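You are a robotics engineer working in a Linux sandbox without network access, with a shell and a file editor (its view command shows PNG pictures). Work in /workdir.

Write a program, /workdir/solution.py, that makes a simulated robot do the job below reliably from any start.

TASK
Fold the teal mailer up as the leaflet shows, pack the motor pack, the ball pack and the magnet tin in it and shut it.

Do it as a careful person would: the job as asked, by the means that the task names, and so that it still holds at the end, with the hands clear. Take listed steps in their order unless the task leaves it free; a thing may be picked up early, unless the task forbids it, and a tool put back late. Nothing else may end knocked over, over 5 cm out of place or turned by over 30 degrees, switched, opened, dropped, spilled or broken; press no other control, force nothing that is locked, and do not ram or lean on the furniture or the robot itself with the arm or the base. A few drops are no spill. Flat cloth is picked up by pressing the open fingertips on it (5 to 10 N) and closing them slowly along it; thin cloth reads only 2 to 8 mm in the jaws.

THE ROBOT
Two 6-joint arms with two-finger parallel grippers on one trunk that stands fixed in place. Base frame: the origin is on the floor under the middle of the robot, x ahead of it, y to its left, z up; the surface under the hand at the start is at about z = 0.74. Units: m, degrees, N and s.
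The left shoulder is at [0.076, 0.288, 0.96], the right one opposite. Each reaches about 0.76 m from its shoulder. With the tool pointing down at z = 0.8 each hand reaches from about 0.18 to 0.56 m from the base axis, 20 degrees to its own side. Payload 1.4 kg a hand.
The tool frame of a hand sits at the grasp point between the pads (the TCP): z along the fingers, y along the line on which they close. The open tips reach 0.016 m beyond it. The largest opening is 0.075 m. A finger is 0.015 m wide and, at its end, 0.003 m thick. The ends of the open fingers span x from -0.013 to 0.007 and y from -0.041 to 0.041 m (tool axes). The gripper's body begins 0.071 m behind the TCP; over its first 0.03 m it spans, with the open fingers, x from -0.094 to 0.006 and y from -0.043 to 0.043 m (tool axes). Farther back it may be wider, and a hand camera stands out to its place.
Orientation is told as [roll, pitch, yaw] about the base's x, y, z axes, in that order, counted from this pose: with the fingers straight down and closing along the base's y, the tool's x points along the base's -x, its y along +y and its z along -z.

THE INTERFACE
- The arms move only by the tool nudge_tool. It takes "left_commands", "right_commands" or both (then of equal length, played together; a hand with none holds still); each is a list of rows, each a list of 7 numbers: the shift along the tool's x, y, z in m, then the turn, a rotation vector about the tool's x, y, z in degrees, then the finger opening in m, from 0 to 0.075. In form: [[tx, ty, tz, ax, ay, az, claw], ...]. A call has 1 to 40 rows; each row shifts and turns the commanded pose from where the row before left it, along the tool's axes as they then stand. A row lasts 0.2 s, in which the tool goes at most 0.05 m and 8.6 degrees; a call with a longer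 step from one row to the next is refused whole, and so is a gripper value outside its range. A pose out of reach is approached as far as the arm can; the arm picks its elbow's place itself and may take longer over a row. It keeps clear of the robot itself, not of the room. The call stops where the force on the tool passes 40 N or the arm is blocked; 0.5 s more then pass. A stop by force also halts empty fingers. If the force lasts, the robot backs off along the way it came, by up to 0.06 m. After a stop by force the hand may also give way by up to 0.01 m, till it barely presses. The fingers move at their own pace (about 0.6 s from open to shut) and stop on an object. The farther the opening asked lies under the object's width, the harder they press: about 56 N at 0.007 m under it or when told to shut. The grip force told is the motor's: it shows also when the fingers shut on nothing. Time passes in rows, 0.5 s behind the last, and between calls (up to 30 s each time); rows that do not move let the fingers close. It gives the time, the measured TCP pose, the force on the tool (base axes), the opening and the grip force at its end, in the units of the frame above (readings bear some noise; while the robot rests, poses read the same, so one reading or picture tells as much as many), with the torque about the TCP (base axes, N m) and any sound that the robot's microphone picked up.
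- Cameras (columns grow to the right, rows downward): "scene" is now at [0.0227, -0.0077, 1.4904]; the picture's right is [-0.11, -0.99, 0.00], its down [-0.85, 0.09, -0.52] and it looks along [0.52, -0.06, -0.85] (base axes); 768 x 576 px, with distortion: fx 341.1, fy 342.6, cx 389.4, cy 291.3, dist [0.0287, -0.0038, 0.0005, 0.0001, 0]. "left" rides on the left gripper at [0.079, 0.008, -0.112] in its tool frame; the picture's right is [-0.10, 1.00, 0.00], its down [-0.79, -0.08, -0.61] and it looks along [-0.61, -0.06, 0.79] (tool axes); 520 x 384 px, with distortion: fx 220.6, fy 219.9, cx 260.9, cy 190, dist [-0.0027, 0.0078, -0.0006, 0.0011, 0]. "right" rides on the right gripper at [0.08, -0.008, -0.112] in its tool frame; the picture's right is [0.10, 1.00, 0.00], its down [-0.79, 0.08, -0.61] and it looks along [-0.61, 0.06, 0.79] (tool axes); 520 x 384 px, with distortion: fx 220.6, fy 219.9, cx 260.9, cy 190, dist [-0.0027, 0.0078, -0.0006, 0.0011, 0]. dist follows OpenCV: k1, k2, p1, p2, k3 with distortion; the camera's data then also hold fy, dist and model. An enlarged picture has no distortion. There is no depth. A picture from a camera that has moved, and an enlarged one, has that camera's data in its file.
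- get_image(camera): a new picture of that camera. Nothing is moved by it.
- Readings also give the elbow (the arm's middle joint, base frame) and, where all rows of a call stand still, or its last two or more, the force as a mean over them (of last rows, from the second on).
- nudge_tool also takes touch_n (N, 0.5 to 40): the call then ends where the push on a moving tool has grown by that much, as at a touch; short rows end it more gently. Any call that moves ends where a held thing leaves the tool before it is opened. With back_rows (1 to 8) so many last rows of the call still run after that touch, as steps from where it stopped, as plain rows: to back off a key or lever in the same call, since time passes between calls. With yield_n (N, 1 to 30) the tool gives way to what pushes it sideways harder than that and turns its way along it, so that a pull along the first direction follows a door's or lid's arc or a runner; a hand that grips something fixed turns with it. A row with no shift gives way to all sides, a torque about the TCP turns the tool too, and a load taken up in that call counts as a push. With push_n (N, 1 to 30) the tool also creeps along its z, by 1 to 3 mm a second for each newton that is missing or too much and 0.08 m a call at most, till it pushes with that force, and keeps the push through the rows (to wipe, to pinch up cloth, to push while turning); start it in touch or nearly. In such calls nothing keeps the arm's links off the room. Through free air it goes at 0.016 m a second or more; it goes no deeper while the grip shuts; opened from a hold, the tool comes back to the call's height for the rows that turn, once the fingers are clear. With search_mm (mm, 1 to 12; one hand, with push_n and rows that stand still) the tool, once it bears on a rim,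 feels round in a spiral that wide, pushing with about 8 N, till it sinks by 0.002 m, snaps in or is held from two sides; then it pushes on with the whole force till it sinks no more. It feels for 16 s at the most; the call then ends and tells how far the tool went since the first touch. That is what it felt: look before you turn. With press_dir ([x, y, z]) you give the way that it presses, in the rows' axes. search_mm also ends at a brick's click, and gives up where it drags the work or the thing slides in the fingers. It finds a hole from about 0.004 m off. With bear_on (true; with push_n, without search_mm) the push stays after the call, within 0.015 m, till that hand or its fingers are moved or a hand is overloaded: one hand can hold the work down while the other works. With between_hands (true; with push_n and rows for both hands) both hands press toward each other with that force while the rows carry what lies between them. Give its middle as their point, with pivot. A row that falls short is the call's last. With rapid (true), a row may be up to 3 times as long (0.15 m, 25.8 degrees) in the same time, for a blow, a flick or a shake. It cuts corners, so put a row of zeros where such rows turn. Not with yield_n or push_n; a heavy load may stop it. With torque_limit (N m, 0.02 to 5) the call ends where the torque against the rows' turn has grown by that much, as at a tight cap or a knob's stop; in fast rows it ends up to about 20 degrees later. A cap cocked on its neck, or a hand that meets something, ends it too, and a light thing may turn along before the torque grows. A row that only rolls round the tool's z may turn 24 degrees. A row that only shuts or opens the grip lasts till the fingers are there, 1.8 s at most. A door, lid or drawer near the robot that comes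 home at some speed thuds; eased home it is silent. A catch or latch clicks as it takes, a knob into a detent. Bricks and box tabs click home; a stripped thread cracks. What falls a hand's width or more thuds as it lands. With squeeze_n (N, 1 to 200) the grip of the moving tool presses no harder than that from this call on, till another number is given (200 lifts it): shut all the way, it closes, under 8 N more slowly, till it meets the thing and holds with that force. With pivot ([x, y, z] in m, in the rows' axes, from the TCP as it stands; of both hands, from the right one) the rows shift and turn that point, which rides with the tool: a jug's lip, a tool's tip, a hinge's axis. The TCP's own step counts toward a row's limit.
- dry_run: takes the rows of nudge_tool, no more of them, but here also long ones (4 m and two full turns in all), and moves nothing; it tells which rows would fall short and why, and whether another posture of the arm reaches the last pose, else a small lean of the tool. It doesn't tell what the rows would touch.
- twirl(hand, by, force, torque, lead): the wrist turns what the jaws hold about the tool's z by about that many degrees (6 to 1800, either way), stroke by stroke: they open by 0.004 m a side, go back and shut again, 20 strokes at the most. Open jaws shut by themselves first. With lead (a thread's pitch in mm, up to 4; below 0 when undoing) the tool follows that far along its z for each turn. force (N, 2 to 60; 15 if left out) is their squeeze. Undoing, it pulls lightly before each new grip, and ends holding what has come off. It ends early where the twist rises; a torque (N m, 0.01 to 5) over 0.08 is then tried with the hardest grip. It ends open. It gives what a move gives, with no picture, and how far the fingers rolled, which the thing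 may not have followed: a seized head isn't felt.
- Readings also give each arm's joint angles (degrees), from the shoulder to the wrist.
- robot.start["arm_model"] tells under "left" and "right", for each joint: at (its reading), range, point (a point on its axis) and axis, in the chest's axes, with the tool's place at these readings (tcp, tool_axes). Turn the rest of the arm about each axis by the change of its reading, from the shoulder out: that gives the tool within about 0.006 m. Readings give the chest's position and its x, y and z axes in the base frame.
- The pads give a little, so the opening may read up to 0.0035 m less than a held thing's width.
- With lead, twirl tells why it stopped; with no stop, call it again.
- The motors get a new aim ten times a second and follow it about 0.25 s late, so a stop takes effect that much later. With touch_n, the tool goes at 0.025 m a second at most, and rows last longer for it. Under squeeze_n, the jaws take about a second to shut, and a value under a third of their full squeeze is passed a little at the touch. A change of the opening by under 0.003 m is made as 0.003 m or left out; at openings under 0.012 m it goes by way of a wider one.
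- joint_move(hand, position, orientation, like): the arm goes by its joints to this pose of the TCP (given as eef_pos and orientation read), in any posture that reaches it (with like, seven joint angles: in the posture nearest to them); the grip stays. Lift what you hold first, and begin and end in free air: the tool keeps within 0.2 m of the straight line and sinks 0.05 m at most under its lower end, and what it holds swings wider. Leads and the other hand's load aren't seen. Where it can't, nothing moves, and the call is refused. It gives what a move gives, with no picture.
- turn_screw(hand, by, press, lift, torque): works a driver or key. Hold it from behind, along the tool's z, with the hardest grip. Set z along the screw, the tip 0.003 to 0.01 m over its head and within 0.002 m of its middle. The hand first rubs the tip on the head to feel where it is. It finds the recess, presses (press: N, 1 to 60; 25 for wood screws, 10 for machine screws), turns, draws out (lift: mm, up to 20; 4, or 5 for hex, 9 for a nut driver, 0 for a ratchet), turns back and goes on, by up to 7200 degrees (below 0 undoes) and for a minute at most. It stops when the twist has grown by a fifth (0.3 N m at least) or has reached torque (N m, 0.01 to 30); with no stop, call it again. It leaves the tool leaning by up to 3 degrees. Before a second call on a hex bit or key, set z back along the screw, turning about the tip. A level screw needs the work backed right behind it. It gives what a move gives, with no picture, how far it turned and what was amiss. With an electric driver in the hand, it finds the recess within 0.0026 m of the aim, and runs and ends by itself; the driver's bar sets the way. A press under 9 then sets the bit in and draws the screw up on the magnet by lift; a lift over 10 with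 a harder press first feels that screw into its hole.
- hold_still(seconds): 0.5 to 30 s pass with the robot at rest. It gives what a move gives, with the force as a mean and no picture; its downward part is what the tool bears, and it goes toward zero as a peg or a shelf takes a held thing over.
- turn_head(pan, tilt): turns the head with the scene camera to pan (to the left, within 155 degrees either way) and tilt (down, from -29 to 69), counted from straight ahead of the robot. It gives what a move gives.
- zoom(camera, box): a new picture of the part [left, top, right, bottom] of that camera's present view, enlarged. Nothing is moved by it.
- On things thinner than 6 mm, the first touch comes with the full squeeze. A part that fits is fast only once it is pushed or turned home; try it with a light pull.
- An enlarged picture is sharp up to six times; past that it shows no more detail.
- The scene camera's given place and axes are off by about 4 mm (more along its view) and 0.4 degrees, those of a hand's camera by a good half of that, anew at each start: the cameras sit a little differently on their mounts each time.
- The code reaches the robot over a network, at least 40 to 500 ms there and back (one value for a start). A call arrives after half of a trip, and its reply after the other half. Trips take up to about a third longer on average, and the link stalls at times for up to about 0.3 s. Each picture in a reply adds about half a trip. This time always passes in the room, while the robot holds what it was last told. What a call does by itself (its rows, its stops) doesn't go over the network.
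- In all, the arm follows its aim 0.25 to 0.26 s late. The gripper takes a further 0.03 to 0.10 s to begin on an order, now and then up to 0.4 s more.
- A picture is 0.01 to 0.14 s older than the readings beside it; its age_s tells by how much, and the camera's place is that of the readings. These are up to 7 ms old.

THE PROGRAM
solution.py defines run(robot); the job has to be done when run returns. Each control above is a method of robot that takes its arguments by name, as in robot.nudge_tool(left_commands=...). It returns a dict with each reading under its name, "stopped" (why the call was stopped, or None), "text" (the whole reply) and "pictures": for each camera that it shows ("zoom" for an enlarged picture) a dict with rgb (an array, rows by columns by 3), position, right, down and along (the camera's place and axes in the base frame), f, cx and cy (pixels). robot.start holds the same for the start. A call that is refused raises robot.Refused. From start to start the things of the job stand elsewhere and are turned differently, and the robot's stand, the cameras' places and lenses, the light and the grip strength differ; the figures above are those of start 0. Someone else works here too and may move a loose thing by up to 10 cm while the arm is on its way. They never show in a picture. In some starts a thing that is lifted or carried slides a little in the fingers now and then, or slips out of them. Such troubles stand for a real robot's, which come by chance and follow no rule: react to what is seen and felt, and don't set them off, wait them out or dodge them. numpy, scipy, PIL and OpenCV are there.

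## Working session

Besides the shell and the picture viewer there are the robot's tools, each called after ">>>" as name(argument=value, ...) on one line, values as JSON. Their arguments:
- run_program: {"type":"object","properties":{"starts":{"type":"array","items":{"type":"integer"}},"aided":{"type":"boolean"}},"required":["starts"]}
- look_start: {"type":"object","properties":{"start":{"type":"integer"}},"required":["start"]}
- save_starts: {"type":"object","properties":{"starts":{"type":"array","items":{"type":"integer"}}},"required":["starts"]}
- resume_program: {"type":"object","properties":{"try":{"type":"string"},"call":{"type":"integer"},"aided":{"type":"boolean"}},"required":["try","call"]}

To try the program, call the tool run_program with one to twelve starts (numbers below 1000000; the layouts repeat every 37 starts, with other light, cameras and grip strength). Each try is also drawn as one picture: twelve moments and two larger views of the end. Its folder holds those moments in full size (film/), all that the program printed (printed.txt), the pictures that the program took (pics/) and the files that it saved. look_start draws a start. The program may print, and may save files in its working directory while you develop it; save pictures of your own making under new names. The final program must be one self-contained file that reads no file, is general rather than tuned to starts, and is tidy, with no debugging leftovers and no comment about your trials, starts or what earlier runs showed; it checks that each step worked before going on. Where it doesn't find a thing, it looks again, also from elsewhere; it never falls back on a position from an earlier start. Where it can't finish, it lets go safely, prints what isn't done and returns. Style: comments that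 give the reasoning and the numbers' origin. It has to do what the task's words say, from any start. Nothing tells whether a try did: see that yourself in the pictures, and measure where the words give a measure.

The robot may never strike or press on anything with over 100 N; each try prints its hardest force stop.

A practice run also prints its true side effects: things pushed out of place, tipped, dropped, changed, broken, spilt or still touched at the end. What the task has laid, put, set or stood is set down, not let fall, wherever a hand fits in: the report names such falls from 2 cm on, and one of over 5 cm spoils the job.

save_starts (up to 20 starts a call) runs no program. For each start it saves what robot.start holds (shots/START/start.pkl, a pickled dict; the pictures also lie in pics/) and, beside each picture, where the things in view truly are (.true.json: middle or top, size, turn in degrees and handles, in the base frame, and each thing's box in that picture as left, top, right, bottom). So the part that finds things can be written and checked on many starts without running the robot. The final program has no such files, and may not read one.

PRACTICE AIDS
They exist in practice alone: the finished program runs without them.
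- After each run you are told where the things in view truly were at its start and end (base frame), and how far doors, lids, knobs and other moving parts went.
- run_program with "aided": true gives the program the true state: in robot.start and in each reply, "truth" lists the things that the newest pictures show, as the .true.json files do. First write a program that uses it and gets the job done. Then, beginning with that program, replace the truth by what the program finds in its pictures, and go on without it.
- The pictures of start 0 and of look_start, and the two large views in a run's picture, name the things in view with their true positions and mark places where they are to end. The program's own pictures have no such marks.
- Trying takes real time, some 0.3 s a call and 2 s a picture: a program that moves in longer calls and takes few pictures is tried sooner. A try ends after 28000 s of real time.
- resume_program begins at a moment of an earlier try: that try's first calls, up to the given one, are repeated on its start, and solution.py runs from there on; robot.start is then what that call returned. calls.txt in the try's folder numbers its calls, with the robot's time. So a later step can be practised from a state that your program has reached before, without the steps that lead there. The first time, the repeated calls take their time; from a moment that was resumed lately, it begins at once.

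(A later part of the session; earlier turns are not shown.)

```bash
cd /workdir; cat src/f_ways.py src/g_bench.py
```

```text
# Ways are written in the box's frame for the right hand; the left one mirrors them. The stances were chosen with the
# arm's model, so that fingers, gripper, camera and wrist clear the card and the joints stay off their limits.
CORNER = np.array([6., 0, 0])   # of the fingertip, on the camera's side: it is lowest when the hand leans that way


def thickness(depth):
    """Of one finger, this far from its tip."""
    return np.interp(depth, [0, 26, 71], [1.9, 6.5, 24])


def finger_points():
    """The edges of one finger near its end, in tool axes with its inner face at y = 0."""
    depth = np.arange(0, 60.)
    return np.concatenate([np.c_[x + 0 * depth, y + 0 * depth, -depth] for x in (6, -5 - .95 * depth) for y in (0, thickness(depth))])


FINGER = finger_points()


def at(R, point, tip=(0, 0, 0)):
    """Frame with axes R that brings this place of the fingertip (tool axes) to the point."""
    return frame(R, np.asarray(point, float) - R @ np.asarray(tip, float))


def leaning(x, y, camera):
    """The stance in which the hand leans by so many degrees toward the box's X and Y."""
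    return stance(np.hypot(x, y), np.degrees(np.arctan2(y, x)), camera)


def keyed(keys, angle):
    """The stance at this angle of a crease, from rows of an angle and the three numbers of leaning()."""
    keys = np.array(keys, float)
    return leaning(*[np.interp(angle, keys[:, 0], keys[:, i]) for i in (1, 2, 3)])


def through(keys, count):
    """So many rows, evenly spread over the given ones."""
    return np.array([np.interp(np.linspace(0, len(keys) - 1, count), range(len(keys)), key) for key in zip(*keys)]).T


def ramp(T, gap, first, last, rows=4):
    """Ways that stay at T while the force changes."""
    return [Way(T, gap, force) for force in np.linspace(first, last, rows + 1)[1:]]


def pressing(T, force, gap=0., high=50):
    """Down onto T. The tips touch before the force grows, or the soft wrist would swing them aside."""
    return [Way(frame(p=z * EZ) @ T, gap, pace=pace) for z, pace in ((high, 35), (6, 20), (-2, 4))] + ramp(T, gap, -4 * EZ, -force * EZ, 5)


def lifting(T, force, gap=0., high=50):
    return ramp(T, gap, -force * EZ, 0 * EZ, 3) + [Way(frame(p=z * EZ) @ T, gap, pace=pace) for z, pace in ((6, 4), (high, 35))]


def withdrawn(way, by):
    return Way(way.T @ frame(p=-by * EZ), way.gap)


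def behind(folds, name, R, point, sink=0.):
    """The frame at which the shut fingers just touch a panel's outer face, their tips by that point of it or lower."""
    F = panel_frames(folds)[name]
    T = frame(R, place(F, (*point, 0)) - sink * EZ)
    local = place(inv(F) @ T, np.r_[FINGER, FINGER * [1, -1, 1]])
    return frame(p=-F[:3, 2] * local[in_panel(name, local), 2].max()) @ T


def pushing(folds, name, angle, R, point, force, clear=0., drag=0.):
    """Pushes on the outer face of a panel that stands at this angle, or stays clear of it by so much. Drag is the
    share of the push that friction is to add downward."""
    folds = {**folds, name: angle}
    normal = panel_frames(folds)[name][:3, 2]
    return Way(frame(p=-clear * normal) @ behind(folds, name, R, point), force=force * (normal - drag * EZ), pace=12)


def pinch(point, bearing, side=1):
    """Fingers on both faces of the flat blank, pointing along that bearing."""
    z = np.array([cosd(bearing), sind(bearing), 0])
    return frame(np.c_[np.cross(-side * EZ, z), -side * EZ, z], (*point, CARD / 2))


def front_edge(folds):
    """The lower rim of the blank's front edge, right of the notch."""
    return place(panel_frames(folds)['front'], (30, -116.7, 0))


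WALL_STANCES = {'front': [(70, 33, -2, 0), (110, 28, -10, -10), (150, 20, -20, -20)],
                'back': [(45, 52, -14, 0), (80, 45, -8, 0), (122, 38, 15, 0), (130, 33, 16, -5), (152, 20, 14, -15)]}


def wall_way(wall, angle, r, torque, sink=0., drag=0.):
    """Pushes a wall, or the lid that goes on from it, r mm from its crease with that torque (N mm). With drag the
    push is turned downward, so that friction on the table takes it and the blank does not slide."""
    push = torque / r
    folds = {wall: angle, 'lid': push * max(r - 63, 0) / 23}   # the lid's fresh crease gives a degree for 23 N mm
    name = wall if r < 63 else 'lid' if r < 168 else 'tuck'
    normal = panel_frames(folds)[name][:3, 2]
    way = unit(normal - drag * EZ)
    T = behind(folds, name, keyed(WALL_STANCES[wall], angle), (35, -54 - r) if wall == 'front' else (15, 54 + r), sink)
    return Way(T, force=push * way / (way @ normal), pace=20)


# The back ear starts out behind the wall, under the wing: the hand swings it out with its camera turned away.
EAR_STANCES = {'front': [(-28, 45, -9, 0), (90, 47, -13, 0), (120, 45, -5, 0), (148, 35, 10, 8)],
               'behind': [(-30, 52, -10, -90), (30, 50, -20, -100), (60, 46, -28, -112), (105, 44, -36, -120)],
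               'back': [(30, 50, -30, 10), (60, 42, -27, 2), (90, 32, -25, 0), (120, 32, -22, 0), (148, 35, -26, -4)]}
SIDE_STANCES = [(0, 52, -8, 275), (45, 50, -10, 272), (90, 35, -18, 270), (130, 22, -24, 270), (180, 8, -28, 270), (215, 0, -33, 270)]
OUTSIDE = 99.8   # X of a standing side wall's outer face
SIDE_CREASES = ('outer', 'top', 'inner')


def rolled(angle):
    """A side flap's creases when they add up to this angle: the outer wall goes first, the other two share the rest."""
    outer = min(90., angle - min(angle, 15) * .9)
    return outer, (angle - outer) / 2, (angle - outer) / 2


def side_way(creases):
    """Rolls the side flap on from these angles. Past 180 degrees in all, the open jaws are astride the wall and
    draw the flap in."""
    angle, folds = sum(creases), {'right ' + name: a for name, a in zip(SIDE_CREASES, creases)}
    R, F = keyed(SIDE_STANCES, angle), panel_frames(folds)['right inner']
    force = np.interp(angle, [0, 25, 100, 125, 180, 230, 270], [.5, 1.8, 1.8, 4, 4, 3, 0]) * F[:3, 2]
    if angle <= 180:
        gap = np.interp(angle, [120, 170], [0, 62])
        return Way(behind(folds, 'right inner', R, (212, -6)) @ frame(p=gap / 2 * np.sign(R[0, 1]) * EY), gap, force, pace=10)
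    inner, outer = place(F, (212, -6, 0)), OUTSIDE + np.interp(angle, [180, 195, 225], [10, 8, 0])
    return Way(frame(R, ((outer + inner[0]) / 2, -6, inner[2] + 2)), outer - inner[0], force * [0, 0, 1], pace=6)


def astride(gap, z):
    """Jaws astride the side wall, the outer fingertip on its outer face."""
    return Way(frame(keyed(SIDE_STANCES, 270), (OUTSIDE - gap / 2, -6, z)), gap, pace=6)


ON_TUCK, ON_LID = (10, 222 + 40, 0), (10, 222 - 32, 0)   # where the two fingertips bear while the lid is shut


def corner_way(lid, tuck, gap, lean, on_tuck=0., on_lid=0., about_lid=False):
    """Jaws astride the corner of lid and tuck, pushing on each with so many newtons. The front fingertip is on the
    tuck, or the rear one on the lid."""
    F = panel_frames({'back': 90, 'lid': lid, 'tuck': tuck})
    R = turn(EX * lean) @ stance(38, 0, 0)
    T = at(R, place(F['lid'], ON_LID), (6, -gap / 2, 0)) if about_lid else at(R, place(F['tuck'], ON_TUCK), (6, gap / 2, 0))
    return Way(T, gap, on_tuck * F['tuck'][:3, 2] + on_lid * F['lid'][:3, 2], pace=5)


def corner_grip(tuck):
    """The opening, and the lean at an upright lid, with which both fingertips touch."""
    F = panel_frames({'back': 90, 'tuck': tuck})
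    span = place(F['tuck'], ON_TUCK) - place(F['lid'], ON_LID)
    return np.linalg.norm(span), np.degrees(np.arctan2(-span[2], -span[1]))


# Balls that cover the hand from the middle of the fingers up, in tool axes from the tips: x, y, z, radius.
HAND = np.array([(-12, y, -42, 16) for y in (-30, 30)] + [(x, y, -92, 18) for x in (-80, -44, -8) for y in (-32, 32)]
                + [(40, 0, -118, 12), (85, 0, -137, 26), (-44, 0, -140, 34), (-44, 0, -190, 44)], float)
ROBOT = [(np.eye(4), (-100, -135, -700), (158, 135, 105)), (np.eye(4), (-100, -360, 130), (122, 360, 450))]   # trunk, shoulders


def clearance(T, blocks):
    """How far the hand at T stays from blocks, each given by a frame and two corners."""
    gaps = []
    for F, low, high in blocks:
        local = place(inv(F) @ T, HAND[:, :3])
        gaps.append(np.linalg.norm(local - np.clip(local, low, high), axis=1) - HAND[:, 3])
    return np.min(gaps)


OTHER = {'left': 'right', 'right': 'left'}
IDLE = frame(stance(25, 0, 300), (270, -10, 190))   # beside the box, where the hand hides none of it
FRONT_GRIP = pinch((34, -82), 136)                  # halfway up the front wall, the wrist clear of the tuck


class Bench:
    """What is known of the mailer, how that is kept up to date, and the holds on it."""

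    def __init__(self, robot):
        self.rig = Rig(robot)
        self.eyes = Eyes(self.rig)
        self.box = BENCH
        self.folds = {name: 0. for name in PANELS}
        self.latched = set()   # sides whose tabs are home
        self.presser = None    # the hand that presses the blank on the table
        self.holder = None     # the hand that pinches the front wall
        self.table_edge = self.far_limit = None

    def go(self, plans, base=None, **options):
        """Moves the hands along ways in the box's frame."""
        base = self.box if base is None else base
        self.rig.move({hand: [way.seen_from(base, hand == 'left') for way in ways] for hand, ways in plans.items()}, **options)

    def own(self, hand, T):
        """A frame on the table as that hand's ways have it: in the box's frame, mirrored for the left one."""
        T = inv(self.box) @ T
        return mirrored(T) if hand == 'left' else T

    def folds_for(self, hand):
        """The folds as that hand's ways have them: its own side is called right."""
        return {**self.folds, **{name.replace(hand, 'right'): angle for name, angle in self.folds.items() if hand in name}}

    def idle(self, *hands):
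        self.go({hand: [Way(IDLE)] for hand in hands})

    def park(self):
        self.go({hand: [Way(PARKED)] for hand in HANDS}, base=BENCH)

    def card_points(self):
        frames = self.box @ np.array(list(panel_frames(self.folds).values()))
        return np.einsum('nij,nj->ni', frames[OWNER, :3, :3], RIM[:, 0]) + frames[OWNER, :3, 3]

    def find_flat(self):
        """Finds the flat blank wherever it lies, and adds the view to the calibration."""
        self.box, score = find_card(self.eyes.whole('scene'), {}, (400, 0), range(-180, 180, 3))
        self.eyes.blanks.append(table_pose(self.box))
        if score < .6 or not self.eyes.note(self.eyes.close_up(self.card_points()), (20, 14, 8, 5, 3, 2, 2)):
            self.eyes.blanks.pop()
            raise Trouble('the flat mailer is not to be seen')
        self.eyes.adjust()
        self.box = on_table(*self.eyes.blanks[-1])

    def calibrate(self):
        """The arms stand degrees off their readings, so both hand cameras look at the blank from many postures."""
        for hand in HANDS:
            self.rig.jump(hand, Way(PARKED).seen_from(BENCH, hand == 'left').T)
        self.eyes.forget()
        self.find_flat()
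        for angles, point in SURVEY:
            self.go({hand: [Way(frame(stance(*angles), point), 75)] for hand in HANDS}, base=BENCH)
            self.rig.rest()
            for hand in HANDS:
                self.eyes.note(self.eyes.whole(hand), (30, 30, 20, 20, 12, 8, 5, 3, 2, 2))
        self.park()
        fitting = Counter(view.camera for (view, *_), size in zip(self.eyes.sightings, self.eyes.adjust()) if size < 9)
        before = on_table(*self.eyes.blanks[-1])
        self.find_flat()
        if max(apart(before, self.box)) > 1.5:
            raise Trouble('the mailer has been moved meanwhile')
        if min(fitting[hand] for hand in HANDS) < 4:
            raise Trouble('a hand camera has seen too little of the mailer')
        self.table_edge, self.far_limit = table_limits(self.eyes.whole('scene'), self.box)

    def loose(self):
        """The creases that can still move."""
        flat = self.folds['back'] < 20
        return [name for name in PANELS if name != ('back' if flat else 'bottom')
                and (name.split()[0] not in self.latched or 'wing' in name)]

    def fitted(self, edges, box, unsure):
        """The best fit near a guess; unsure gives the ranges of the creases that may be anywhere."""
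        spreads = {name: 1. if name.endswith(('top', 'inner')) else 4. for name in self.loose()}
        fits = []
        for reaches in ((16, 12, 8, 5), ())[:1 + bool(unsure)]:   # either the place or the angles are settled first
            pose, folds = edges.fit(box, self.folds, spreads, reaches)
            for name, (low, high) in unsure.items():
                folds[name] = edges.scan(pose, folds, name, low, high)
            pose, folds = edges.fit(pose, folds, spreads, (8, 6, 4, 2, 2))
            found, due = edges.support(pose, folds)
            fits.append((found - .5 * max(due, 100), pose, folds))
        return max(fits, key=lambda fit: fit[0])

    def look(self, unsure={}):
        """Measures the box's place and its folds; the hands may hide part of it."""
        if self.folds['back'] > 60 and not self.latched:   # any push may have set the free back wall back
            unsure = {'back': (60, 105), **unsure}
        edges = Edges(self.eyes.close_up(self.card_points()))
        score, box, folds = self.fitted(edges, self.box, unsure)
        if score < 0:
            raise Trouble('the mailer is not as it was expected')
        self.box, self.folds = box, folds
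        return edges

    def look_anew(self):
        """With the hands parked: finds the box wherever it is, with any crease at any angle."""
        view = self.eyes.whole('scene')
        for _ in range(2):   # the silhouette of what stands up changes with the place
            x, y, yaw = table_pose(self.box)
            self.box, _ = find_card(view, self.folds, (x, y), np.arange(yaw - 45, yaw + 46, 3))
        self.look({name: (-40 if 'ear' in name else -6, 112) for name in self.loose()})

    def press_on(self, R, point, gap):
        """The left hand's fingertips hold the blank down, with as much force as the arm gives steadily."""
        if self.presser:
            return
        self.let_go()
        self.presser = 'left'
        self.go({'left': pressing(at(R, (*point, CARD), CORNER), 10, gap)})
        T = frame(p=-self.rig.FLEX * self.rig.felt('left')[2] * EZ) @ self.own('left', self.rig.where('left'))
        self.go({'left': ramp(T, gap, -12 * EZ, -19 * EZ)})

    def hold_front(self, hand, target=None):
        """That hand pinches the front wall, takes the box to the target, and presses it on the table."""
        if self.holder != hand:
            self.let_go()
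            self.look()
            T = panel_frames(self.folds)['front'] @ FRONT_GRIP
            self.holder = hand
            self.go({hand: [withdrawn(Way(T, 24), 60), Way(T, 24, pace=15), Way(T, 0)]})
            if not 1 < self.rig.opening(hand) < 6:
                raise Trouble('the front wall is not between the fingers')
            if target is not None:
                self.box = target
                self.go({hand: [Way(frame(p=.5 * EZ) @ panel_frames(self.folds)['front'] @ FRONT_GRIP, pace=8)]})
            self.folds['front'] = 90.
            T = panel_frames(self.folds)['front'] @ FRONT_GRIP
            self.go({hand: [Way(T)] + ramp(T, 0, 0 * EZ, -12 * EZ)})
            self.look()

    def let_go(self):
        """Ends whatever hold there is, and takes that hand aside."""
        if self.presser:
            goal = self.rig.goal[self.presser]
            self.rig.move({self.presser: lifting(goal.T, -goal.force[2], goal.gap)})
            self.idle(self.presser)
        if self.holder:
            self.rig.move({self.holder: [Way(self.rig.where(self.holder))]})
            self.rig.jaws(self.holder, 24)
            self.rig.move({self.holder: [withdrawn(self.rig.goal[self.holder], 60)]})
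            self.idle(self.holder)
        self.presser = self.holder = None

    def back_out(self, hand):
        """Opens the jaws if they grip, draws the hand back along its fingers and takes it to its own side."""
        squeezing = self.rig.reply[hand + '_grasp_force'] > 1 and self.rig.opening(hand) > 1
        gap = min(self.rig.opening(hand) + 18 * squeezing, 75)
        self.rig.adopt(hand, self.rig.goal[hand].gap, anew=False)
        self.rig.jaws(hand, gap)
        T = self.own(hand, self.rig.goal[hand].T)
        if T[0, 3] < 260 or T[2, 3] < 120:
            for by in (80, 50, 25) if T[2, 3] < 170 else (30, 0):
                out = withdrawn(Way(T, gap), by)
                if self.rig.comfort(hand, out.seen_from(self.box, hand == 'left').T) > 0:
                    break
            x, y, z = out.T[:3, 3]
            self.go({hand: [out]})
            if x < 240:
                self.go({hand: [Way(frame(IDLE[:3, :3], (240, np.clip(y, -60, 60), np.clip(z, 130, 210))), gap)]})
        self.go({hand: [Way(PARKED, gap)]}, base=BENCH)

    def clear_hands(self):
        """Backs both hands out of whatever they were at, the one that holds the card last, and parks them."""
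        waiting = sorted(HANDS, key=lambda hand: hand in (self.presser, self.holder))
        self.presser = self.holder = None
        for _ in range(6):   # one hand may be in the other's way
            hand = waiting.pop(0)
            try:
                self.back_out(hand)
            except Trouble:
                waiting.append(hand)
            if not waiting:
                break
        for hand in HANDS:
            self.rig.jump(hand, Way(PARKED).seen_from(BENCH, hand == 'left').T)
```

```bash
cd /workdir; cat src/h_fold.py
```

```text
STAND = on_table(385, 0, 0)   # where both arms reach all round the standing box
UPRIGHT = 85.                 # a wall, ear or wing must rest at this angle at least, or the next flap jams on it


class Folder(Bench):
    """The folds. A crease that is held at an angle creeps, in about ten seconds, to a rest at 0.6 of that angle:
    what is to rest at 90 degrees has to be held at 150."""

    def flat_place(self):
        """Where the blank is to lie: its tuck clear of what stands behind, its front edge clear of the table's."""
        x = min(368., self.far_limit - 278 - 8)
        if -8 < x - 117 - self.table_edge < 14:
            x = self.table_edge + 117 - 8 if self.table_edge > 230 else self.table_edge + 117 + 14
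        return on_table(x, 0, 0)

    def drag(self):
        """Slides the flat blank to its place under two fingertips that press on its side flaps or on its ears."""
        start, end = table_pose(self.box), table_pose(self.flat_place())
        count = int(max(np.linalg.norm((end - start)[:2]) / 12, abs(end - start)[2] / 3)) + 2
        boxes = [on_table(*pose) for pose in np.linspace(start, end, count)]
        axes = {hand: Way(frame(stance(22, 345, 330))).seen_from(BENCH, hand == 'left').T[:3, :3] for hand in HANDS}

        def ease(hand, path):
            ends = [path[0] + 50 * EZ, path[0], path[-1]]
            return min(15, *(self.rig.comfort(hand, at(axes[hand], p)) for p in ends), *(p[0] - max(self.table_edge, 230) for p in ends))

        spots = {hand: max(([place(box, (SIDE[hand] * x, y, CARD)) for box in boxes] for x, y in ((135, 0), (120, -85), (120, 85))),
                           key=lambda path: ease(hand, path)) for hand in HANDS}
        self.rig.move({hand: pressing(at(axes[hand], spots[hand][0], CORNER), 10) for hand in HANDS})
        aims = {hand: self.rig.where(hand)[:3, 3] + spots[hand][-1] - spots[hand][0] for hand in HANDS}
        self.rig.move({hand: [Way(at(axes[hand], b, CORNER), force=-10 * EZ + 4 * unit(b - a + 1e-9))
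                              for a, b in zip(spots[hand], spots[hand][1:])] for hand in HANDS})
        for _ in range(2):   # the soft wrists trail; the tips stick to the card and so tell what is missing
            lags = {hand: (aims[hand] - self.rig.where(hand)[:3, 3]) * [1, 1, 0] for hand in HANDS}
            if 2 < max(map(np.linalg.norm, lags.values())) < 30:
                self.rig.move({hand: [self.rig.goal[hand].shifted(lags[hand], pace=5)] for hand in HANDS})
        self.rig.move({hand: lifting(at(axes[hand], spots[hand][-1], CORNER), 10) for hand in HANDS})
        self.park()
        self.find_flat()

    def raise_bottom(self):
        """No finger gets under the flat card. So the back wall is held down, and all that lies before it is raised
        by its front edge, as a long lever; this creases the back wall and brings the front one within reach."""
        self.press_on(leaning(39, 19, -4), (-5, 90), 0)
        before = self.box
        self.look()
        if max(apart(before, self.box)) > 6:
            raise Trouble('the mailer has been moved')
        overhangs = place(self.box, front_edge({}))[0] < self.table_edge - 4
        if not overhangs and front_edge(self.folds)[2] < 9:
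            self.catch_edge()
        else:
            self.lift_edge(18 if overhangs else min(18, front_edge(self.folds)[2] - 2))

    def catch_edge(self):
        """A fingertip pushes on the cut edge with 8 N, just off the table, and lifts it a little by friction."""
        R, corner = stance(35, 0, 0), (6, -thickness(0), 0)
        T = at(R, front_edge({}), corner)
        self.go({'right': [Way(frame(p=z * EZ - 4 * EY) @ T, pace=pace) for z, pace in ((100, 35), (40, 35), (5, 20), (-.5, 3))]})
        level = place(self.own('right', self.rig.where('right')), corner)[2] - self.rig.FLEX * self.rig.felt('right')[2]
        T = frame(p=level * EZ) @ T
        self.go({'right': ramp(T, 0, 0 * EY, 8 * EY, 6)})
        for _ in range(2):   # the lower the tip takes the 3 mm edge, the longer it holds
            high = place(self.own('right', self.rig.where('right')), corner)[2] - level
            if high > .2:
                self.rig.move({'right': [self.rig.goal['right'].shifted(-(high + .3) * EZ)]})
        level = place(self.own('right', self.rig.goal['right'].T), corner)[2]

        def lifted(a):
            push, lift = 8 * (cosd(a) * EY - sind(a) * EZ), 2.3 * min(a / 6, 1) * (sind(a) * EY + cosd(a) * EZ)
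            return Way(at(R, front_edge({'bottom': a}) + level * EZ, corner), force=push + lift)

        self.go({'right': [lifted(a) for a in (.15, .3, .45, .6, .8, 1, 1.5, 2, 3, 4, 6, 8, 10, 12, 14, 16, 18, 20, 22, 24, 26, 28)]})
        self.rig.rest(7)
        down = [Way(lifted(a).T, force=push * EY) for a, push in ((24, 5), (20, 2), (16, 0))]
        self.go({'right': down + [down[-1].shifted(-15 * EY), down[-1].shifted((90, -15, 60))]})
        self.look({'bottom': (0, 30)})

    def lift_edge(self, overlap):
        """The side of a finger, reaching so far below the edge, carries it up and over to 93 degrees."""
        R, depth = turn(EX * 6) @ stance(35, 0, 0), overlap / cosd(35)
        first = np.degrees(np.arcsin(front_edge(self.folds)[2] / 171))

        def on_edge(a, push=0.):
            return Way(at(R, front_edge({'bottom': a}), (6, -thickness(depth), -depth)), force=push * EY + .8 * cosd(a) * (push > 0) * EZ)

        start = on_edge(first).shifted(-12 * EY)
        self.go({'right': [start.shifted(100 * EZ), start.shifted(25 * EZ), start.shifted(0 * EZ, 10), Way(on_edge(first).T, force=4 * EY, pace=4)]})
        angles = np.r_[np.arange(first, first + 12, 2), np.arange(first + 12, 91, 5), 93]
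        self.go({'right': [on_edge(a, np.interp(a, [15, 60, 90], [5, 2.6, 2.2])) for a in angles]})
        self.rig.rest(13)
        self.go({'right': [on_edge(a) for a in np.arange(85, 44, -5)] + [on_edge(45).shifted(by) for by in ((0, -20, 0), (60, -20, 50))]})
        self.idle('right')
        self.folds['bottom'] = 50.
        self.look({'bottom': (0, 80)})

    def fold_front(self):
        """Pinches the raised front wall and sets the bottom down again, against which the wall is then folded."""
        self.let_go()
        self.look()
        raised, grip = self.folds['bottom'], pinch((45, -82), 132)
        near = np.clip(place(self.box, (0, 278, 0))[0] + 25 - self.far_limit, 0, 8)   # the tuck must not catch behind

        def holding(bottom, front, force=0., back=0., gap=0.):
            return Way(frame(p=-back * EY) @ panel_frames({'bottom': bottom, 'front': front})['front'] @ grip, gap, -force * EZ, pace=15)

        first = self.folds['front']
        self.go({'right': [withdrawn(holding(raised, first, gap=30), 70), holding(raised, first, gap=30), holding(raised, first)]})
        if not 1 < self.rig.opening('right') < 6:
            raise Trouble('the front wall is not between the fingers')
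        self.folds.update(bottom=0., back=raised - 3, front=75.)
        self.go({'right': [holding(raised, first, back=near)]
                 + [holding(bottom, front, 4 * min(front / 20, 1), near) for bottom, front in through([(raised, first), (0, 90)], 13)]
                 + [holding(0, front, 7, back) for front, back in through([(90, near), (128, 0)], 8)]})
        self.rig.rest(12)
        self.go({'right': [holding(0, front, 2) for front in np.linspace(128, 78, 8)]})
        self.rig.jaws('right', 30)
        self.go({'right': [withdrawn(holding(0, 78, gap=30), 70)]})
        self.idle('right')
        self.look({'back': (0, 80), 'front': (0, 100)})

    def overbend(self, wall):
        """From 128 degrees on a wall's ears bear on the side flaps; pressed hard, they swing out and let it go on."""
        self.go({'right': [wall_way(wall, a, 54, np.interp(a, [128, 135, 140, 150], [280, 480, 630, 800]), drag=.7) for a in range(130, 151, 2)]})
        self.rig.rest(12)

    def stand_back(self):
        """Pushes the back wall over by the tuck, slides down the lid to the wall itself, and presses that."""
        self.press_on(stance(35, 0, 0), (192, 30), 20)
        first = self.folds['back']

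        def by_tuck(a, torque):
            up = np.clip((a - 50) / 40, 0, 1)   # while the tuck lies low, the finger's side takes its edge
            return wall_way('back', a, 224 - 22 * up, torque, 22 * (1 - up))

        start = by_tuck(first, 0).shifted(12 * EY)
        self.go({'right': [Way(frame(start.T[:3, :3], (200, start.T[1, 3] - 40, start.T[2, 3] + 45))), start.shifted(35 * EZ), start]
                 + [by_tuck(a, min(280, 10 * (a - first))) for a in np.linspace(first, 122, 15)]})
        self.rig.rest(4)
        self.go({'right': [wall_way('back', a, r, 260, drag=.6) for a, r in through([(122, 202), (128, 54)], 15)]})
        self.overbend('back')
        self.go({'right': [wall_way('back', a, r, np.interp(a, [122, 140, 146], [0, 150, 400])) for a, r in through([(146, 54), (122, 200)], 12)]
                 + [wall_way('back', a, 200, 0) for a in np.linspace(115, 80, 6)]
                 + [wall_way('back', 80, 200, 0).shifted(by) for by in ((30, 0, 50), (180, -60, 50))]})
        self.idle('right')
        self.folds.update({'back': 92., 'left back ear': -27., 'right back ear': -27.})
        self.look({'back': (50, 105), 'left back ear': (-45, 10), 'right back ear': (-45, 10)})

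    def stand_front(self):
        self.press_on(stance(35, 0, 0), (192, 30), 20)
        first = self.folds['front']
        start = wall_way('front', first - 10, 54, 0)
        self.go({'right': [start.shifted(60 * EZ), start] + [wall_way('front', a, 54, 4.6 * (a - first), drag=np.interp(a, [80, 110], [0, .7]))
                                                             for a in np.linspace(first, 126, 12)]})
        self.overbend('front')
        self.go({'right': [wall_way('front', a, 54, 3 * max(a - 90, 0)) for a in np.linspace(146, 78, 14)]
                 + [wall_way('front', 78, 54, 0).shifted(60 * EZ)]})
        self.idle('right')
        self.folds.update({'front': 89., 'left front ear': -15., 'right front ear': -15.})
        self.look({'front': (60, 105), 'left front ear': (-45, 10), 'right front ear': (-45, 10)})

    def swing(self, hand, flap, stances, point, force, first, last, seconds, drag=0.):
        """Pushes an ear or a wing round to the angle last, holds it there, and lets it spring back."""
        folds = self.folds_for(hand)

        def way(a, push, clear=0.):
            return pushing(folds, 'right ' + flap, a, keyed(stances, a), point, push, clear, drag * (a > 100))

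        start, back = way(first, 0, 11), .5 * last - 5
        self.go({hand: [withdrawn(start, 70), start]
                 + [way(a, force * np.interp(a - first, [0, 12, 146], [.2, 1, .85])) for a in np.linspace(first, last, int((last - first) / 8))]})
        self.rig.rest(seconds)
        self.go({hand: [way(a, push) for a, push in through([(last, .75 * force), (back, 0)], 7)] + [withdrawn(way(back, 0), 90)]})
        self.folds[f'{hand} {flap}'] = .62 * last
        self.look({f'{hand} {flap}': (-40, 110)})

    def fold_ear(self, hand, wall):
        self.hold_front(OTHER[hand], STAND)
        first = self.folds[f'{hand} {wall} ear']
        if wall == 'front':
            self.swing(hand, 'front ear', EAR_STANCES['front'], (131, -80), 2.5, first - 15 * (first > 40), 146, 9)
        elif first < 40:
            self.swing(hand, 'back ear', EAR_STANCES['behind'], (131, 80), 2.6, first, 105, 5)
        else:   # nothing holds the back wall, and it would set back under the push: that is kept low and turned downward
            self.swing(hand, 'back ear', EAR_STANCES['back'], (131, 68), 2.5, first - 15, 145, 9, .4)

    def get_under(self, hand):
        """The holder tips the box so that a finger gets under the flat side flap."""
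        other = OTHER[hand]
        held = panel_frames(self.folds)['front'] @ FRONT_GRIP
        held[:2, 3] = self.own(other, self.rig.where(other))[:2, 3]
        pivot = 100. if other in self.latched else 229.
        tipped = hinge(EY, pivot * EX, np.degrees(38 / (229 + pivot))) @ held   # lifts the flap's end by 38 mm
        R = keyed(SIDE_STANCES, 0)
        self.go({other: [Way(held), Way(tipped, pace=5)], hand: [Way(frame(R, (250, -6, 90)))]})
        self.go({hand: [Way(frame(R, (245, -6, 8))), Way(frame(R, (213, -6, 4)), pace=12)]})
        self.go({other: [Way(held, pace=5)] + ramp(held, 0, 0 * EZ, -12 * EZ)})

    def fold_side(self, hand):
        """A finger rolls the side flap over the ears; then the jaws squeeze the double wall and push its tabs down
        into their slots."""
        self.hold_front(OTHER[hand], STAND)
        now = [self.folds[f'{hand} {name}'] for name in SIDE_CREASES]
        draw_in = [side_way(rolled(a)) for a in np.arange(187, 230, 7)]
        if sum(now) < 30:
            self.get_under(hand)
            self.go({hand: [side_way(rolled(a)) for a in np.r_[np.arange(22, 91, 8.5), np.arange(100, 181, 10)]] + draw_in})
        elif sum(now) < 200:   # it has sprung back from an earlier try
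            start = side_way(np.array(now) * min(.85, 170 / sum(now)))
            self.go({hand: [withdrawn(start, 60), Way(start.T, start.gap)] + [side_way(c) for c in through([now, rolled(180)], 10) if sum(c) <= 180] + draw_in})
        else:
            self.go({hand: [withdrawn(astride(56, 40), 70), astride(56, 40)]})
        self.go({hand: [astride(*key) for key in ((37, 30), (33, 22), (30, 18), (26, 18))]})
        self.go({hand: [Way(astride(10, 18).T, 0, pace=2)]})
        closed = self.rig.opening(hand) < 14   # three layers of card; more means that the flap has jammed
        if closed:
            self.go({hand: [Way(astride(10, 18).T, 0)] * 5}, squeeze_n=10)   # a light grip lets the inner wall slide down
            self.go({hand: [Way(astride(10, 10).T, 0, -10 * EZ, pace=2)]}, squeeze_n=10)
        self.go({hand: [Way(astride(10, 14).T, max(26, self.rig.opening(hand) + 12))]}, squeeze_n=200)
        self.rig.move({hand: [withdrawn(self.rig.goal[hand], 80)]})
        self.idle(hand)
        self.folds.update({f'{hand} outer': 90., f'{hand} top': 80., f'{hand} inner': 99., f'{hand} front ear': 90., f'{hand} back ear': 90.})
        self.look({hand + ' outer': (0, 100)})
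        if self.folds[hand + ' outer'] > 86 and closed:
            self.latched.add(hand)
            self.folds.update({'back': 90., 'front': 90., f'{hand} outer': 90., f'{hand} top': 80., f'{hand} inner': 99.})
        elif self.folds[hand + ' outer'] < 70:
            self.folds.update({f'{hand} top': 42., f'{hand} inner': 60.})
            self.look({f'{hand} {name}': (0, 100) for name in SIDE_CREASES})

    def fold_wing(self, hand):
        self.hold_front(OTHER[hand], STAND)
        first = self.folds[hand + ' wing']
        self.swing(hand, 'wing', [(0, 40, -32, 0)], (126, 176), 4, first - 10 * (first > 20), 149, 9)
        self.idle(hand)

    def crease_tuck(self):
        """Softens the tuck's crease in a pinch, so that one fingertip can bend it later."""
        self.hold_front('right', STAND)
        back, lid, first = (self.folds[name] for name in ('back', 'lid', 'tuck'))

        def holding(give, tuck, gap=0., push=0.):
            T = panel_frames({'back': back, 'lid': lid - give, 'tuck': tuck})['tuck'] @ pinch((40, 246), 230, -1)
            return Way(T, gap, push * EY, pace=8)

        self.go({'left': [withdrawn(holding(0, first, 30), 70), holding(0, first, 30), holding(0, first)]})
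        if not 1 < self.rig.opening('left') < 6:
            raise Trouble('the tuck is not between the fingers')
        self.go({'left': [holding(a / 9, a, 0, min(a / 15, 1) * (3 + a / 45)) for a in np.linspace(first, 84, 14)]})
        self.rig.rest(8)
        self.go({'left': [holding(0, 50)]})
        self.rig.jaws('left', 30)
        self.go({'left': [withdrawn(holding(0, 50, 30), 70)]})
        self.idle('left')
        self.folds['tuck'] = 48.
        self.look({'tuck': (0, 80)})

    def shut(self):
        """The jaws keep the tuck bent well under the lid while they roll the lid down, till the tuck's edge is behind
        the front wall. Then the front finger lets go and the rear one presses the lid home."""
        self.let_go()
        self.look()
        bent, first = 113., self.folds['tuck']
        gap, lean = corner_grip(bent)
        start = corner_way(0, first, 56, -3)
        keys = [(0, first, -3, 0), (7, 75, -9, 2.6), (6, 95, lean + 10, 4.2), (0, bent, lean + 10, 5.5)]
        self.go({'right': [start.shifted((40, 0, 30)), start.shifted(8 * EZ), start]
                 + [corner_way(lid, tuck, 56, tilt, push) for lid, tuck, tilt, push in through(keys, 15)]})
        self.go({'right': [corner_way(10, bent, gap, lean + 10, 5, 3)]})
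        self.rig.rest(3)
        self.go({'right': [corner_way(lid, bent, gap, lean + lid, 4, 3.5) for lid in np.linspace(13, 64, 20)]})
        self.go({'right': [corner_way(lid, bent, gap + 3, tilt, 0, 3, True) for lid, tilt in through([(64, lean + 64), (68, 15), (76, 5)], 10)]})
        self.press_lid(76)

    def press_lid(self, first):
        self.go({'right': [corner_way(lid, 90, 56, 0, 0, push, True) for lid, push in through([(first, 3), (88, 4), (91, 7)], 10)]})
        self.rig.rest(10)
        last = corner_way(90, 90, 56, 0, about_lid=True)
        self.go({'right': [last, last.shifted(8 * EZ, 3), last.shifted(70 * EZ)]})
        self.idle('right')
        self.rig.rest(5)
        self.folds.update(lid=90., tuck=88.)
        self.look()
```

```bash
cd /workdir; cat src/i_pack.py src/j_job.py src/z_run.py dev/dev.py; cat dev/sm dev/lg
```

```text
LEAN = 32.   # toward the robot while a thing is set into the box, or the wrist would land on the upright lid
SURE = 4.5   # mm by which an outline may miss the thing's patch; one that is partly hidden misses by more
LOOKOUTS = [(300, -40, 150), (420, -40, 150), (380, 80, 150), (230, 100, 170), (200, -60, 170), (90, -70, 270)]


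class Packer(Folder):
    """Finds, moves and packs the things."""

    def __init__(self, robot):
        super().__init__(robot)
        self.seen = {}        # where the things lie that are not yet packed
        self.packed = {}

    def in_box(self, seen):
        return len(self.latched) == 2 and (np.abs(place(inv(self.box), (*seen.place, 0))[:2]) < (88, 52)).all()

    def search(self, thing):
        """Looks for a thing with the hand cameras, from above the parts of the table that the head cannot see."""
        for hand in sorted(HANDS, key=lambda hand: SIDE[hand] * thing.slot):
            for point in LOOKOUTS:
                self.go({hand: [Way(frame(stance(10, 0, 300), point))]}, base=BENCH)
                seen = find_thing(self.eyes.whole(hand), thing)
                if seen is not None and seen.misfit < SURE:
                    self.park()
                    return seen
            self.park()
        raise Trouble(f'the {thing.name} is not to be seen')

    def find_things(self):
        """With the hands parked: each thing is found in the whole picture, and then measured in a close-up."""
        whole = self.eyes.whole('scene')
        self.seen, self.packed = {}, {}
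        for thing in THINGS:
            seen = find_thing(whole, thing)
            if seen is not None:
                around = np.array([(*(seen.place + by), 0) for by in (-60, 60)])
                seen = find_thing(self.eyes.close_up(around), thing, CARD * self.in_box(seen))
            if seen is None or seen.misfit > SURE and not self.in_box(seen):
                seen = self.search(thing)
            (self.packed if self.in_box(seen) else self.seen)[thing] = seen

    def room(self, point):
        """How far a point of the table stays from what the blank and the hands sweep while it is folded."""
        if len(self.latched) == 2:
            return np.linalg.norm(np.maximum(np.abs(place(inv(self.box), (*point, 0))[:2]) - (100, 56), 0))
        here, flat = table_pose(self.box), table_pose(self.flat_place())
        boxes = [on_table(*pose) for pose in np.linspace(here, flat, 6)]
        swept = [place(box, FLAT_RIM[:, 0]) for box in boxes]
        swept += [place(STAND, [(x, y, 0) for x in range(-290, 291, 10) for y in range(-70, 61, 10)])]
        return np.linalg.norm(np.concatenate(swept)[:, :2] - point, axis=1).min()

    def in_the_way(self):
        return [thing for thing, seen in self.seen.items() if self.room(seen.place) < thing.size[0] / 2 + 10]

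    def ease(self, hand, T, thing):
        """How well that hand can work at T: the least of its joints' margins (degrees) and its clearances (mm)."""
        blocks = ROBOT + [(frame(p=(*seen.place, 0)), (-30, -30, 0), (30, 30, 12)) for other, seen in self.seen.items() if other != thing]
        if self.latched:
            blocks += [(self.box, (-100, -56, 0), (100, 56, 65)), (self.box, (-142, 45, 0), (142, 65, 232))]
        ease = clearance(T, blocks)
        return ease if ease < 0 else min(ease, self.rig.comfort(hand, T), self.rig.comfort(hand, frame(p=70 * EZ) @ T))

    @staticmethod
    def grasp(point, bearing, lean):
        """Fingers across a thing whose length lies along that bearing of the table, their tips 3 mm off the table."""
        T = at(stance(lean, bearing, bearing), (0, 0, 3), CORNER)
        T[:2, 3] = point
        return T

    def best_grasp(self, thing, seen, leans):
        """The ease, the hand, the bearing and the lean of the best grasp."""
        bearings = range(0, 360, 20) if is_round(thing) else (seen.bearing, seen.bearing + 180)
        hands = [hand for hand in HANDS if SIDE[hand] * seen.place[1] < 60]
        return max((min(self.ease(hand, self.grasp(seen.place, bearing, lean), thing), 25), hand, bearing, lean)
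                   for hand in hands for bearing in bearings for lean in leans)

    def pick(self, thing, hand, bearing, lean):
        """Takes a thing, after a look from close by: it may have been moved while the arm was on its way."""
        seen = self.seen[thing]
        T, gap = self.grasp(seen.place, bearing, lean), seen.width + 26
        self.rig.move({hand: [Way(frame(p=60 * EZ) @ T, gap)]})
        now = find_thing(self.eyes.whole(hand), thing)
        if now is None or np.linalg.norm(now.place - seen.place) > 12 or (abs(sind(now.bearing - seen.bearing)) > .25 and not is_round(thing)):
            raise Trouble(f'the {thing.name} is not where it was')
        T = self.grasp((seen.place + now.place) / 2, bearing, lean)
        self.rig.move({hand: [Way(frame(p=25 * EZ) @ T, gap), Way(T, gap, pace=10)]})
        self.rig.jaws(hand, 0, 25)   # firm enough for 100 g, and harmless to card
        if abs(self.rig.opening(hand) - seen.width) > 5:
            raise Trouble(f'the {thing.name} is not between the fingers')
        del self.seen[thing]
        return T

    def set_down(self, hand, ways, T):
        """Carries the held thing along the ways and lowers it till it bears; the fingers open just enough."""
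        self.rig.move({hand: ways + [Way(frame(p=z * EZ) @ T, pace=pace) for z, pace in ((10, 15), (-1, 4))]}, carrying=True)
        gap = self.rig.opening(hand) + 8
        if gap < 20:
            raise Trouble('the thing has slipped out of the fingers')
        self.rig.jaws(hand, gap)
        return gap

    def move_aside(self, thing):
        """Lays a thing where it is out of the way, and so that it can be taken for packing."""
        seen = self.seen[thing]
        options = []
        spots = [np.array([x, y * np.sign(seen.place[1])]) for x in np.arange(self.table_edge + 70, 570, 30) for y in range(200, 450, 30)]
        for spot in sorted(spots, key=lambda spot: np.linalg.norm(spot - seen.place)):
            if self.room(spot) < 70 or any(np.linalg.norm(spot - other.place) < 100 for t, other in self.seen.items() if t != thing):
                continue
            for lean in (LEAN, 16, 0):
                ease, hand, bearing, _ = self.best_grasp(thing, seen, [lean])
                for new in (180 - 15 * SIDE[hand] * k for k in (0, 2, -1)):
                    ends = (self.ease(hand, self.grasp(spot, new, end), thing) for end in (lean, LEAN))
                    options.append((min(ease, *ends), hand, bearing, lean, tuple(spot), new))
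            if max(options)[0] > 12:
                break
        if not options or max(options)[0] < 2:
            raise Trouble(f'the {thing.name} cannot be reached')
        _, hand, bearing, lean, spot, new = max(options)
        start, end = self.pick(thing, hand, bearing, lean), self.grasp(spot, new, lean)
        gap = self.set_down(hand, [Way(frame(p=28 * EZ) @ T, pace=pace) for T, pace in ((start, 8), (end, 20))], end)
        self.rig.move({hand: [Way(frame(p=z * EZ) @ end, gap, pace=pace) for z, pace in ((25, 10), (70, 35))]})
        self.park()
        self.find_things()

    def pack(self, thing):
        ease, hand, bearing, _ = self.best_grasp(thing, self.seen[thing], [LEAN])
        if ease < 6:
            return self.move_aside(thing)
        start = self.pick(thing, hand, bearing, LEAN)
        # Next to a side wall the hand rolls inward, as the fingers are thick at the height of the wall's top.
        roll = -8 * thing.slot / 50
        T = frame(turn(EY * roll), (thing.slot, 0, CARD + abs(roll) * .3)) @ self.grasp((0, 0), 270, LEAN)
        beside = [Way(frame(p=(SIDE[hand] * x - thing.slot, -8, z)) @ T, pace=25) for x, z in ((215, 28), (170, 85))]
        above = Way(frame(p=(-thing.slot * .15, -4, 80)) @ T, pace=20)
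        ways = [Way(frame(p=28 * EZ) @ start, pace=8)] + [way.seen_from(self.box) for way in beside + [above]]
        gap = self.set_down(hand, ways, self.box @ T)
        out = [Way(frame(p=(-thing.slot * .05, 0, 25)) @ T, gap, pace=10), Way(above.T, gap).shifted((0, -6, 30))]
        self.rig.move({hand: [way.seen_from(self.box) for way in out]})
        self.park()
        self.look()
        self.find_things()


class Job(Packer):
    unsure = False   # whether the last step went wrong

    def next_step(self):
        """What the state of the work calls for: its name, how often it may be tried, a method and its arguments."""
        folds = self.folds
        if self.table_edge is None:
            return 'calibrate', 4, self.begin
        if self.unsure:
            return 'take stock', 14, self.recover
        if folds['back'] < 20:
            if folds['bottom'] < 3 and not self.presser:
                if self.in_the_way():
                    return 'clear the table', 8, self.move_aside, self.in_the_way()[0]
                shift, turned = apart(self.box, self.flat_place())
                if shift > 7 or turned > 2:
                    return 'lay the mailer straight', 6, self.drag
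            if folds['bottom'] < 35:
                return 'raise the bottom', 8, self.raise_bottom
            return 'fold the front wall', 3, self.fold_front
        for wall, method in (('back', self.stand_back), ('front', self.stand_front)):
            if folds[wall] < UPRIGHT and max(folds[f'{hand} {wall} ear'] for hand in HANDS) < 20:
                return f'stand the {wall} wall up', 3, method
        for hand in ('right', 'left'):
            for wall in ('back', 'front'):
                if hand not in self.latched and folds[f'{hand} {wall} ear'] < UPRIGHT:
                    return f'fold the {hand} {wall} ear in', 5, self.fold_ear, hand, wall
        for hand in HANDS:
            if hand not in self.latched:
                return f'fold the {hand} side', 3, self.fold_side, hand
        if folds['lid'] < 20:
            if self.holder and not self.packed:
                return 'find the things', 3, self.survey
            for thing in THINGS:
                if thing not in self.packed:
                    return f'pack the {thing.name}', 6, self.pack, thing
        for hand in ('right', 'left'):
            if folds[hand + ' wing'] < UPRIGHT:
                return f'fold the {hand} wing in', 3, self.fold_wing, hand
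        if folds['tuck'] < 38:
            return 'crease the tuck', 3, self.crease_tuck
        if folds['lid'] < 86:
            return 'shut the lid', 3, self.shut
        return None

    def begin(self):
        self.calibrate()
        self.find_things()
        self.unsure = False

    def survey(self):
        self.let_go()
        self.park()
        self.look()
        self.find_things()

    def recover(self):
        """After a step that went wrong nothing is taken for granted."""
        self.clear_hands()
        if self.folds['back'] < 20 and self.folds['bottom'] < 3:
            self.find_flat()
        self.look_anew()
        if self.folds['lid'] < 20:
            self.find_things()
        self.unsure = False

    def work(self):
        tries = Counter()
        while (step := self.next_step()) is not None:
            name, limit, method, *arguments = step
            tries[name] += 1
            if tries[name] > limit:
                raise Trouble(f'could not {name}')
            try:
                method(*arguments)
            except (Trouble, self.rig.robot.Refused) as trouble:
                print(f'Trying to {name}: {trouble}')
                self.unsure = True


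def run(robot):
    job = Job(robot)
    try:
        job.work()
        print('The mailer is folded, packed and shut.')
    except Trouble as trouble:
        print(f'Not finished: {trouble}.')
        job.clear_hands()


# ---------------------------------------------------------------- development harness
import pickle,zlib,base64,traceback,time,sys
np.set_printoptions(precision=1,suppress=True,linewidth=220)
SHORT={'bottom':'R','front':'F','back':'B','lid':'LID','tuck':'TK'}
for _s in ('left','right'):
    for _n,_k in (('front ear','FE'),('back ear','BE'),('wing','W'),('outer','O'),('top','T'),('inner','I')): SHORT[f'{_s} {_n}']=_s[0].upper()+_k
def _nm(n): return n[12:].replace('wall top','top').replace(' wall','').replace('lid wing','wing').replace(' flap','')
LOG=open('log.txt','w',buffering=1)
def log(*a): print(*a,file=LOG)
_print=print
def print(*a,**k):
    _print(*a,**k)
    if not k: _print('PRINT',*a,file=LOG)
class Spy:
    def __init__(s,robot): s._r=robot; s.start=robot.start; s.n=0; s.ang={}; s.tb=None; s.items={}; s.fresh=set(); s.eat(robot.start); s.pic=0
    def eat(s,r):
        s.fresh=set()
        for t in r.get('truth',[]):
            if t['name']=='teal mailer': s.tb=(np.array(t['centre'])*1000,t['yaw']+90,t['tilt']); s.fresh.add('box')
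            elif 'now' in t: s.ang[_nm(t['name'])]=t['now']; s.fresh.add(_nm(t['name']))
            elif 'centre' in t: s.items[t['name']]=t
    def __getattr__(s,k):
        f=getattr(s._r,k)
        if not callable(f) or k=='Refused': return f
        def g(*a,**kw):
            s.n+=1; r=f(*a,**kw)
            if k in('zoom','get_image'): s.eat(r)
            extra=[l for l in r['text'].split('\n') if not l.startswith(('time_s','left_','right_','chest','head')) and l.strip() and 'joints allow' not in l and not l.startswith('stops so far')]
            if k not in('zoom','get_image') and extra: log('   !!',s.n,' '.join(extra)[:200])
            return r
        return g
_move=Rig.move
def _logged(rig,plans,**o):
    try: _move(rig,plans,**o)
    finally:
        s=DEV[0]; f=sys._getframe(1)
        while f.f_code.co_name in('go','jaws','idle','park','<dictcomp>') : f=f.f_back
        t='     %s:%d #%d'%(f.f_code.co_name,f.f_lineno,rig.robot.n)
        for h in plans:
            T=s.own(h,rig.where(h)); G=s.own(h,rig.goal[h].T); F=s.box[:3,:3].T@rig.felt(h)*([-1,1,1] if h=='left' else 1)
            t+=' | %s %s e%s f%s'%(h[0],T[:3,3].round().astype(int),T[:3,3]-G[:3,3],F.round().astype(int))
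            if rig.goal[h].gap>0 or rig.opening(h)>1: t+=' g%.1f'%rig.opening(h)
        log(re.sub(r'\[ +','[',re.sub(r'(?<=\S)  +',' ',t)))
Rig.move=_logged; DEV=[None]
class Dev(Job):
    def report(s,tag):
        spy=s.rig.robot; t='  ~%s #%d box %s'%(tag,spy.n,table_pose(s.box))
        if 'box' in spy.fresh: t+=' true-est %s tilt %s'%(np.r_[spy.tb[0][:2],spy.tb[1]]-table_pose(s.box),spy.tb[2])
        tr=dict(spy.ang); fresh=set(spy.fresh)
        if s.folds['back']<20 and 'back' in fresh: tr['bottom']=tr['back']; tr['back']=0; fresh.add('bottom')
        for n in SHORT:
            if n in s.loose() and (abs(s.folds[n])>2.5 or abs(tr.get(n,0))>2.5 and n in fresh):
                t+=' %s %.0f'%(SHORT[n],s.folds[n])+('(%.0f!)'%tr[n] if n in fresh and abs(tr[n]-s.folds[n])>3.5 else '')
        log(re.sub(r'\[ +','[',re.sub(r'(?<=\S)  +',' ',t)))
    def look(s,*a,**k):
        try: e=super().look(*a,**k)
        except Trouble: s.report('LOOKFAIL'); raise
        s.report('%d/%d'%e.support(s.box,s.folds)); return e
    def find_flat(s): super().find_flat(); s.report('flat')
    def calibrate(s): super().calibrate(); log('cal',s.eyes.adjust().round(),'table',s.table_edge,s.far_limit)
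    def find_things(s):
        super().find_things(); log('  things',' | '.join('%s %s %.0f m%.1f'%(t.name[:4],v.place.round(),v.bearing,v.misfit)+('' if t.name not in s.rig.robot.items else ' d%s'%(np.array(s.rig.robot.items[t.name]['centre'][:2])*1000-v.place).round()) for t,v in s.seen.items()),'packed',' '.join('%s %s %.0f m%.1f'%(t.name[:4],place(inv(s.box),(*v.place,0))[:2].round(),(v.bearing+90)%180-90,v.misfit) for t,v in s.packed.items()))
    def next_step(s):
        step=super().next_step(); log('STEP',step and step[0],'#%d'%s.rig.robot.n,'t=%.0f'%s.rig.reply['time_s']); s.save('s%03d'%s.rig.robot.n)
        if step and STOP and re.search(STOP,step[0]): return None
        return step
    def save(s,name):
        spy=s.rig.robot; st=dict(rig={k:v for k,v in s.rig.__dict__.items() if k not in('robot','reply')},reply={k:v for k,v in s.rig.reply.items() if k!='pictures'},
            job={k:v for k,v in s.__dict__.items() if k not in('rig','eyes')},scene={**s.eyes.scene.lens,'rgb':None},err=s.eyes.scene_error,spy=(spy.n,spy.ang,spy.tb,spy.items),blanks=s.eyes.blanks,
            sightings=[({**v.__dict__,'rgb':None,'lens':None},*r) for v,*r in s.eyes.sightings])
        st['rig']['arms']={h:a.__dict__ for h,a in s.rig.arms.items()}; st['rig']['goal']={h:g.__dict__ for h,g in s.rig.goal.items()}
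        st['job']['seen']={t.name:tuple(v) for t,v in s.seen.items()}; st['job']['packed']={t.name:tuple(v) for t,v in s.packed.items()}
        open(name+'.state','wb').write(base64.b64encode(zlib.compress(pickle.dumps(st))))
    @classmethod
    def load(c,spy,blob):
        st=pickle.loads(zlib.decompress(base64.b64decode(blob))); s=c.__new__(c); s.__dict__.update(st['job'])
        def mk(k,d): o=k.__new__(k); o.__dict__.update(d); return o
        N={t.name:t for t in THINGS}; s.seen={N[k]:Seen(*v) for k,v in s.seen.items()}; s.packed={N[k]:Seen(*v) for k,v in s.packed.items()}
        s.rig=mk(Rig,st['rig']); s.rig.robot=spy; s.rig.reply=st['reply']
        s.rig.arms={h:mk(Arm,d) for h,d in s.rig.arms.items()}; s.rig.goal={h:mk(Way,d) for h,d in s.rig.goal.items()}
        s.eyes=mk(Eyes,dict(rig=s.rig,robot=spy,scene=View({**st['scene'],'rgb':np.zeros((576,768,3),np.uint8)}),scene_error=st['err'],sightings=[(mk(View,v),*r) for v,*r in st['sightings']],blanks=st['blanks']))
        spy.n,spy.ang,spy.tb,spy.items=st['spy']; return s
def run(robot):
    spy=Spy(robot); s=DEV[0]=Dev.load(spy,STATE) if STATE else Dev(spy); t=time.time()
    try:
        s.work(); print('DONE')
    except Exception: log(traceback.format_exc()); print(traceback.format_exc()[-300:])
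    log('END #%d real %.0f s'%(spy.n,time.time()-t))
#!/bin/bash
# summary of runs: steps with tries, oddities
for r in /workdir/runs/$1*; do echo "== $(basename $r)"; python3 - $r <<'P'
import sys,re
L=open(sys.argv[1]+'/log.txt').read().split('\n'); out=[]; cur=''
for l in L:
    l=l.strip()
    if l.startswith('STEP'):
        m=re.match(r'STEP (.*) #(\d+)',l); w=[x for x in m[1].split() if x not in('the','in','up','fold','pack','wall')]; out.append(''.join(x[0].upper()+x[1:3] for x in w)+m[2])
    elif l.startswith('!!') and 'click, click' in l and len(l)<32: out.append('cc')
    elif l.startswith(('!!','PRINT','END')) and 'DONE' not in l or 'LOOKFAIL' in l or 'Error' in l: out.append('\n   '+l[:170]+'\n')
    elif l.startswith('~'):
        bad=[m for m in re.findall(r'(\w+) (-?\d+)\((-?\d+)!\)',l) if abs(int(m[1])-int(m[2]))>6]
        if bad: out.append('['+' '.join('%s %s/%s'%b for b in bad)+']')
    elif l.startswith('things') and l.split('packed')[1].count(' m')>=4: out.append('{'+l.split('packed')[1].strip()+'}')
print(' '.join(out).replace('\n \n','\n').rstrip())
P
done
#!/bin/bash
# lg run [grep pattern] : compact log
f=$(ls -d /workdir/runs/$1* | head -1)/log.txt
grep -v '^  File\|^    [a-z~^]\|^     *[~^]\|calibrate:\|^Traceback\|^$' $f | sed 's/<run_path>.//; s/^     //' | cut -c1-${W:-200}
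```

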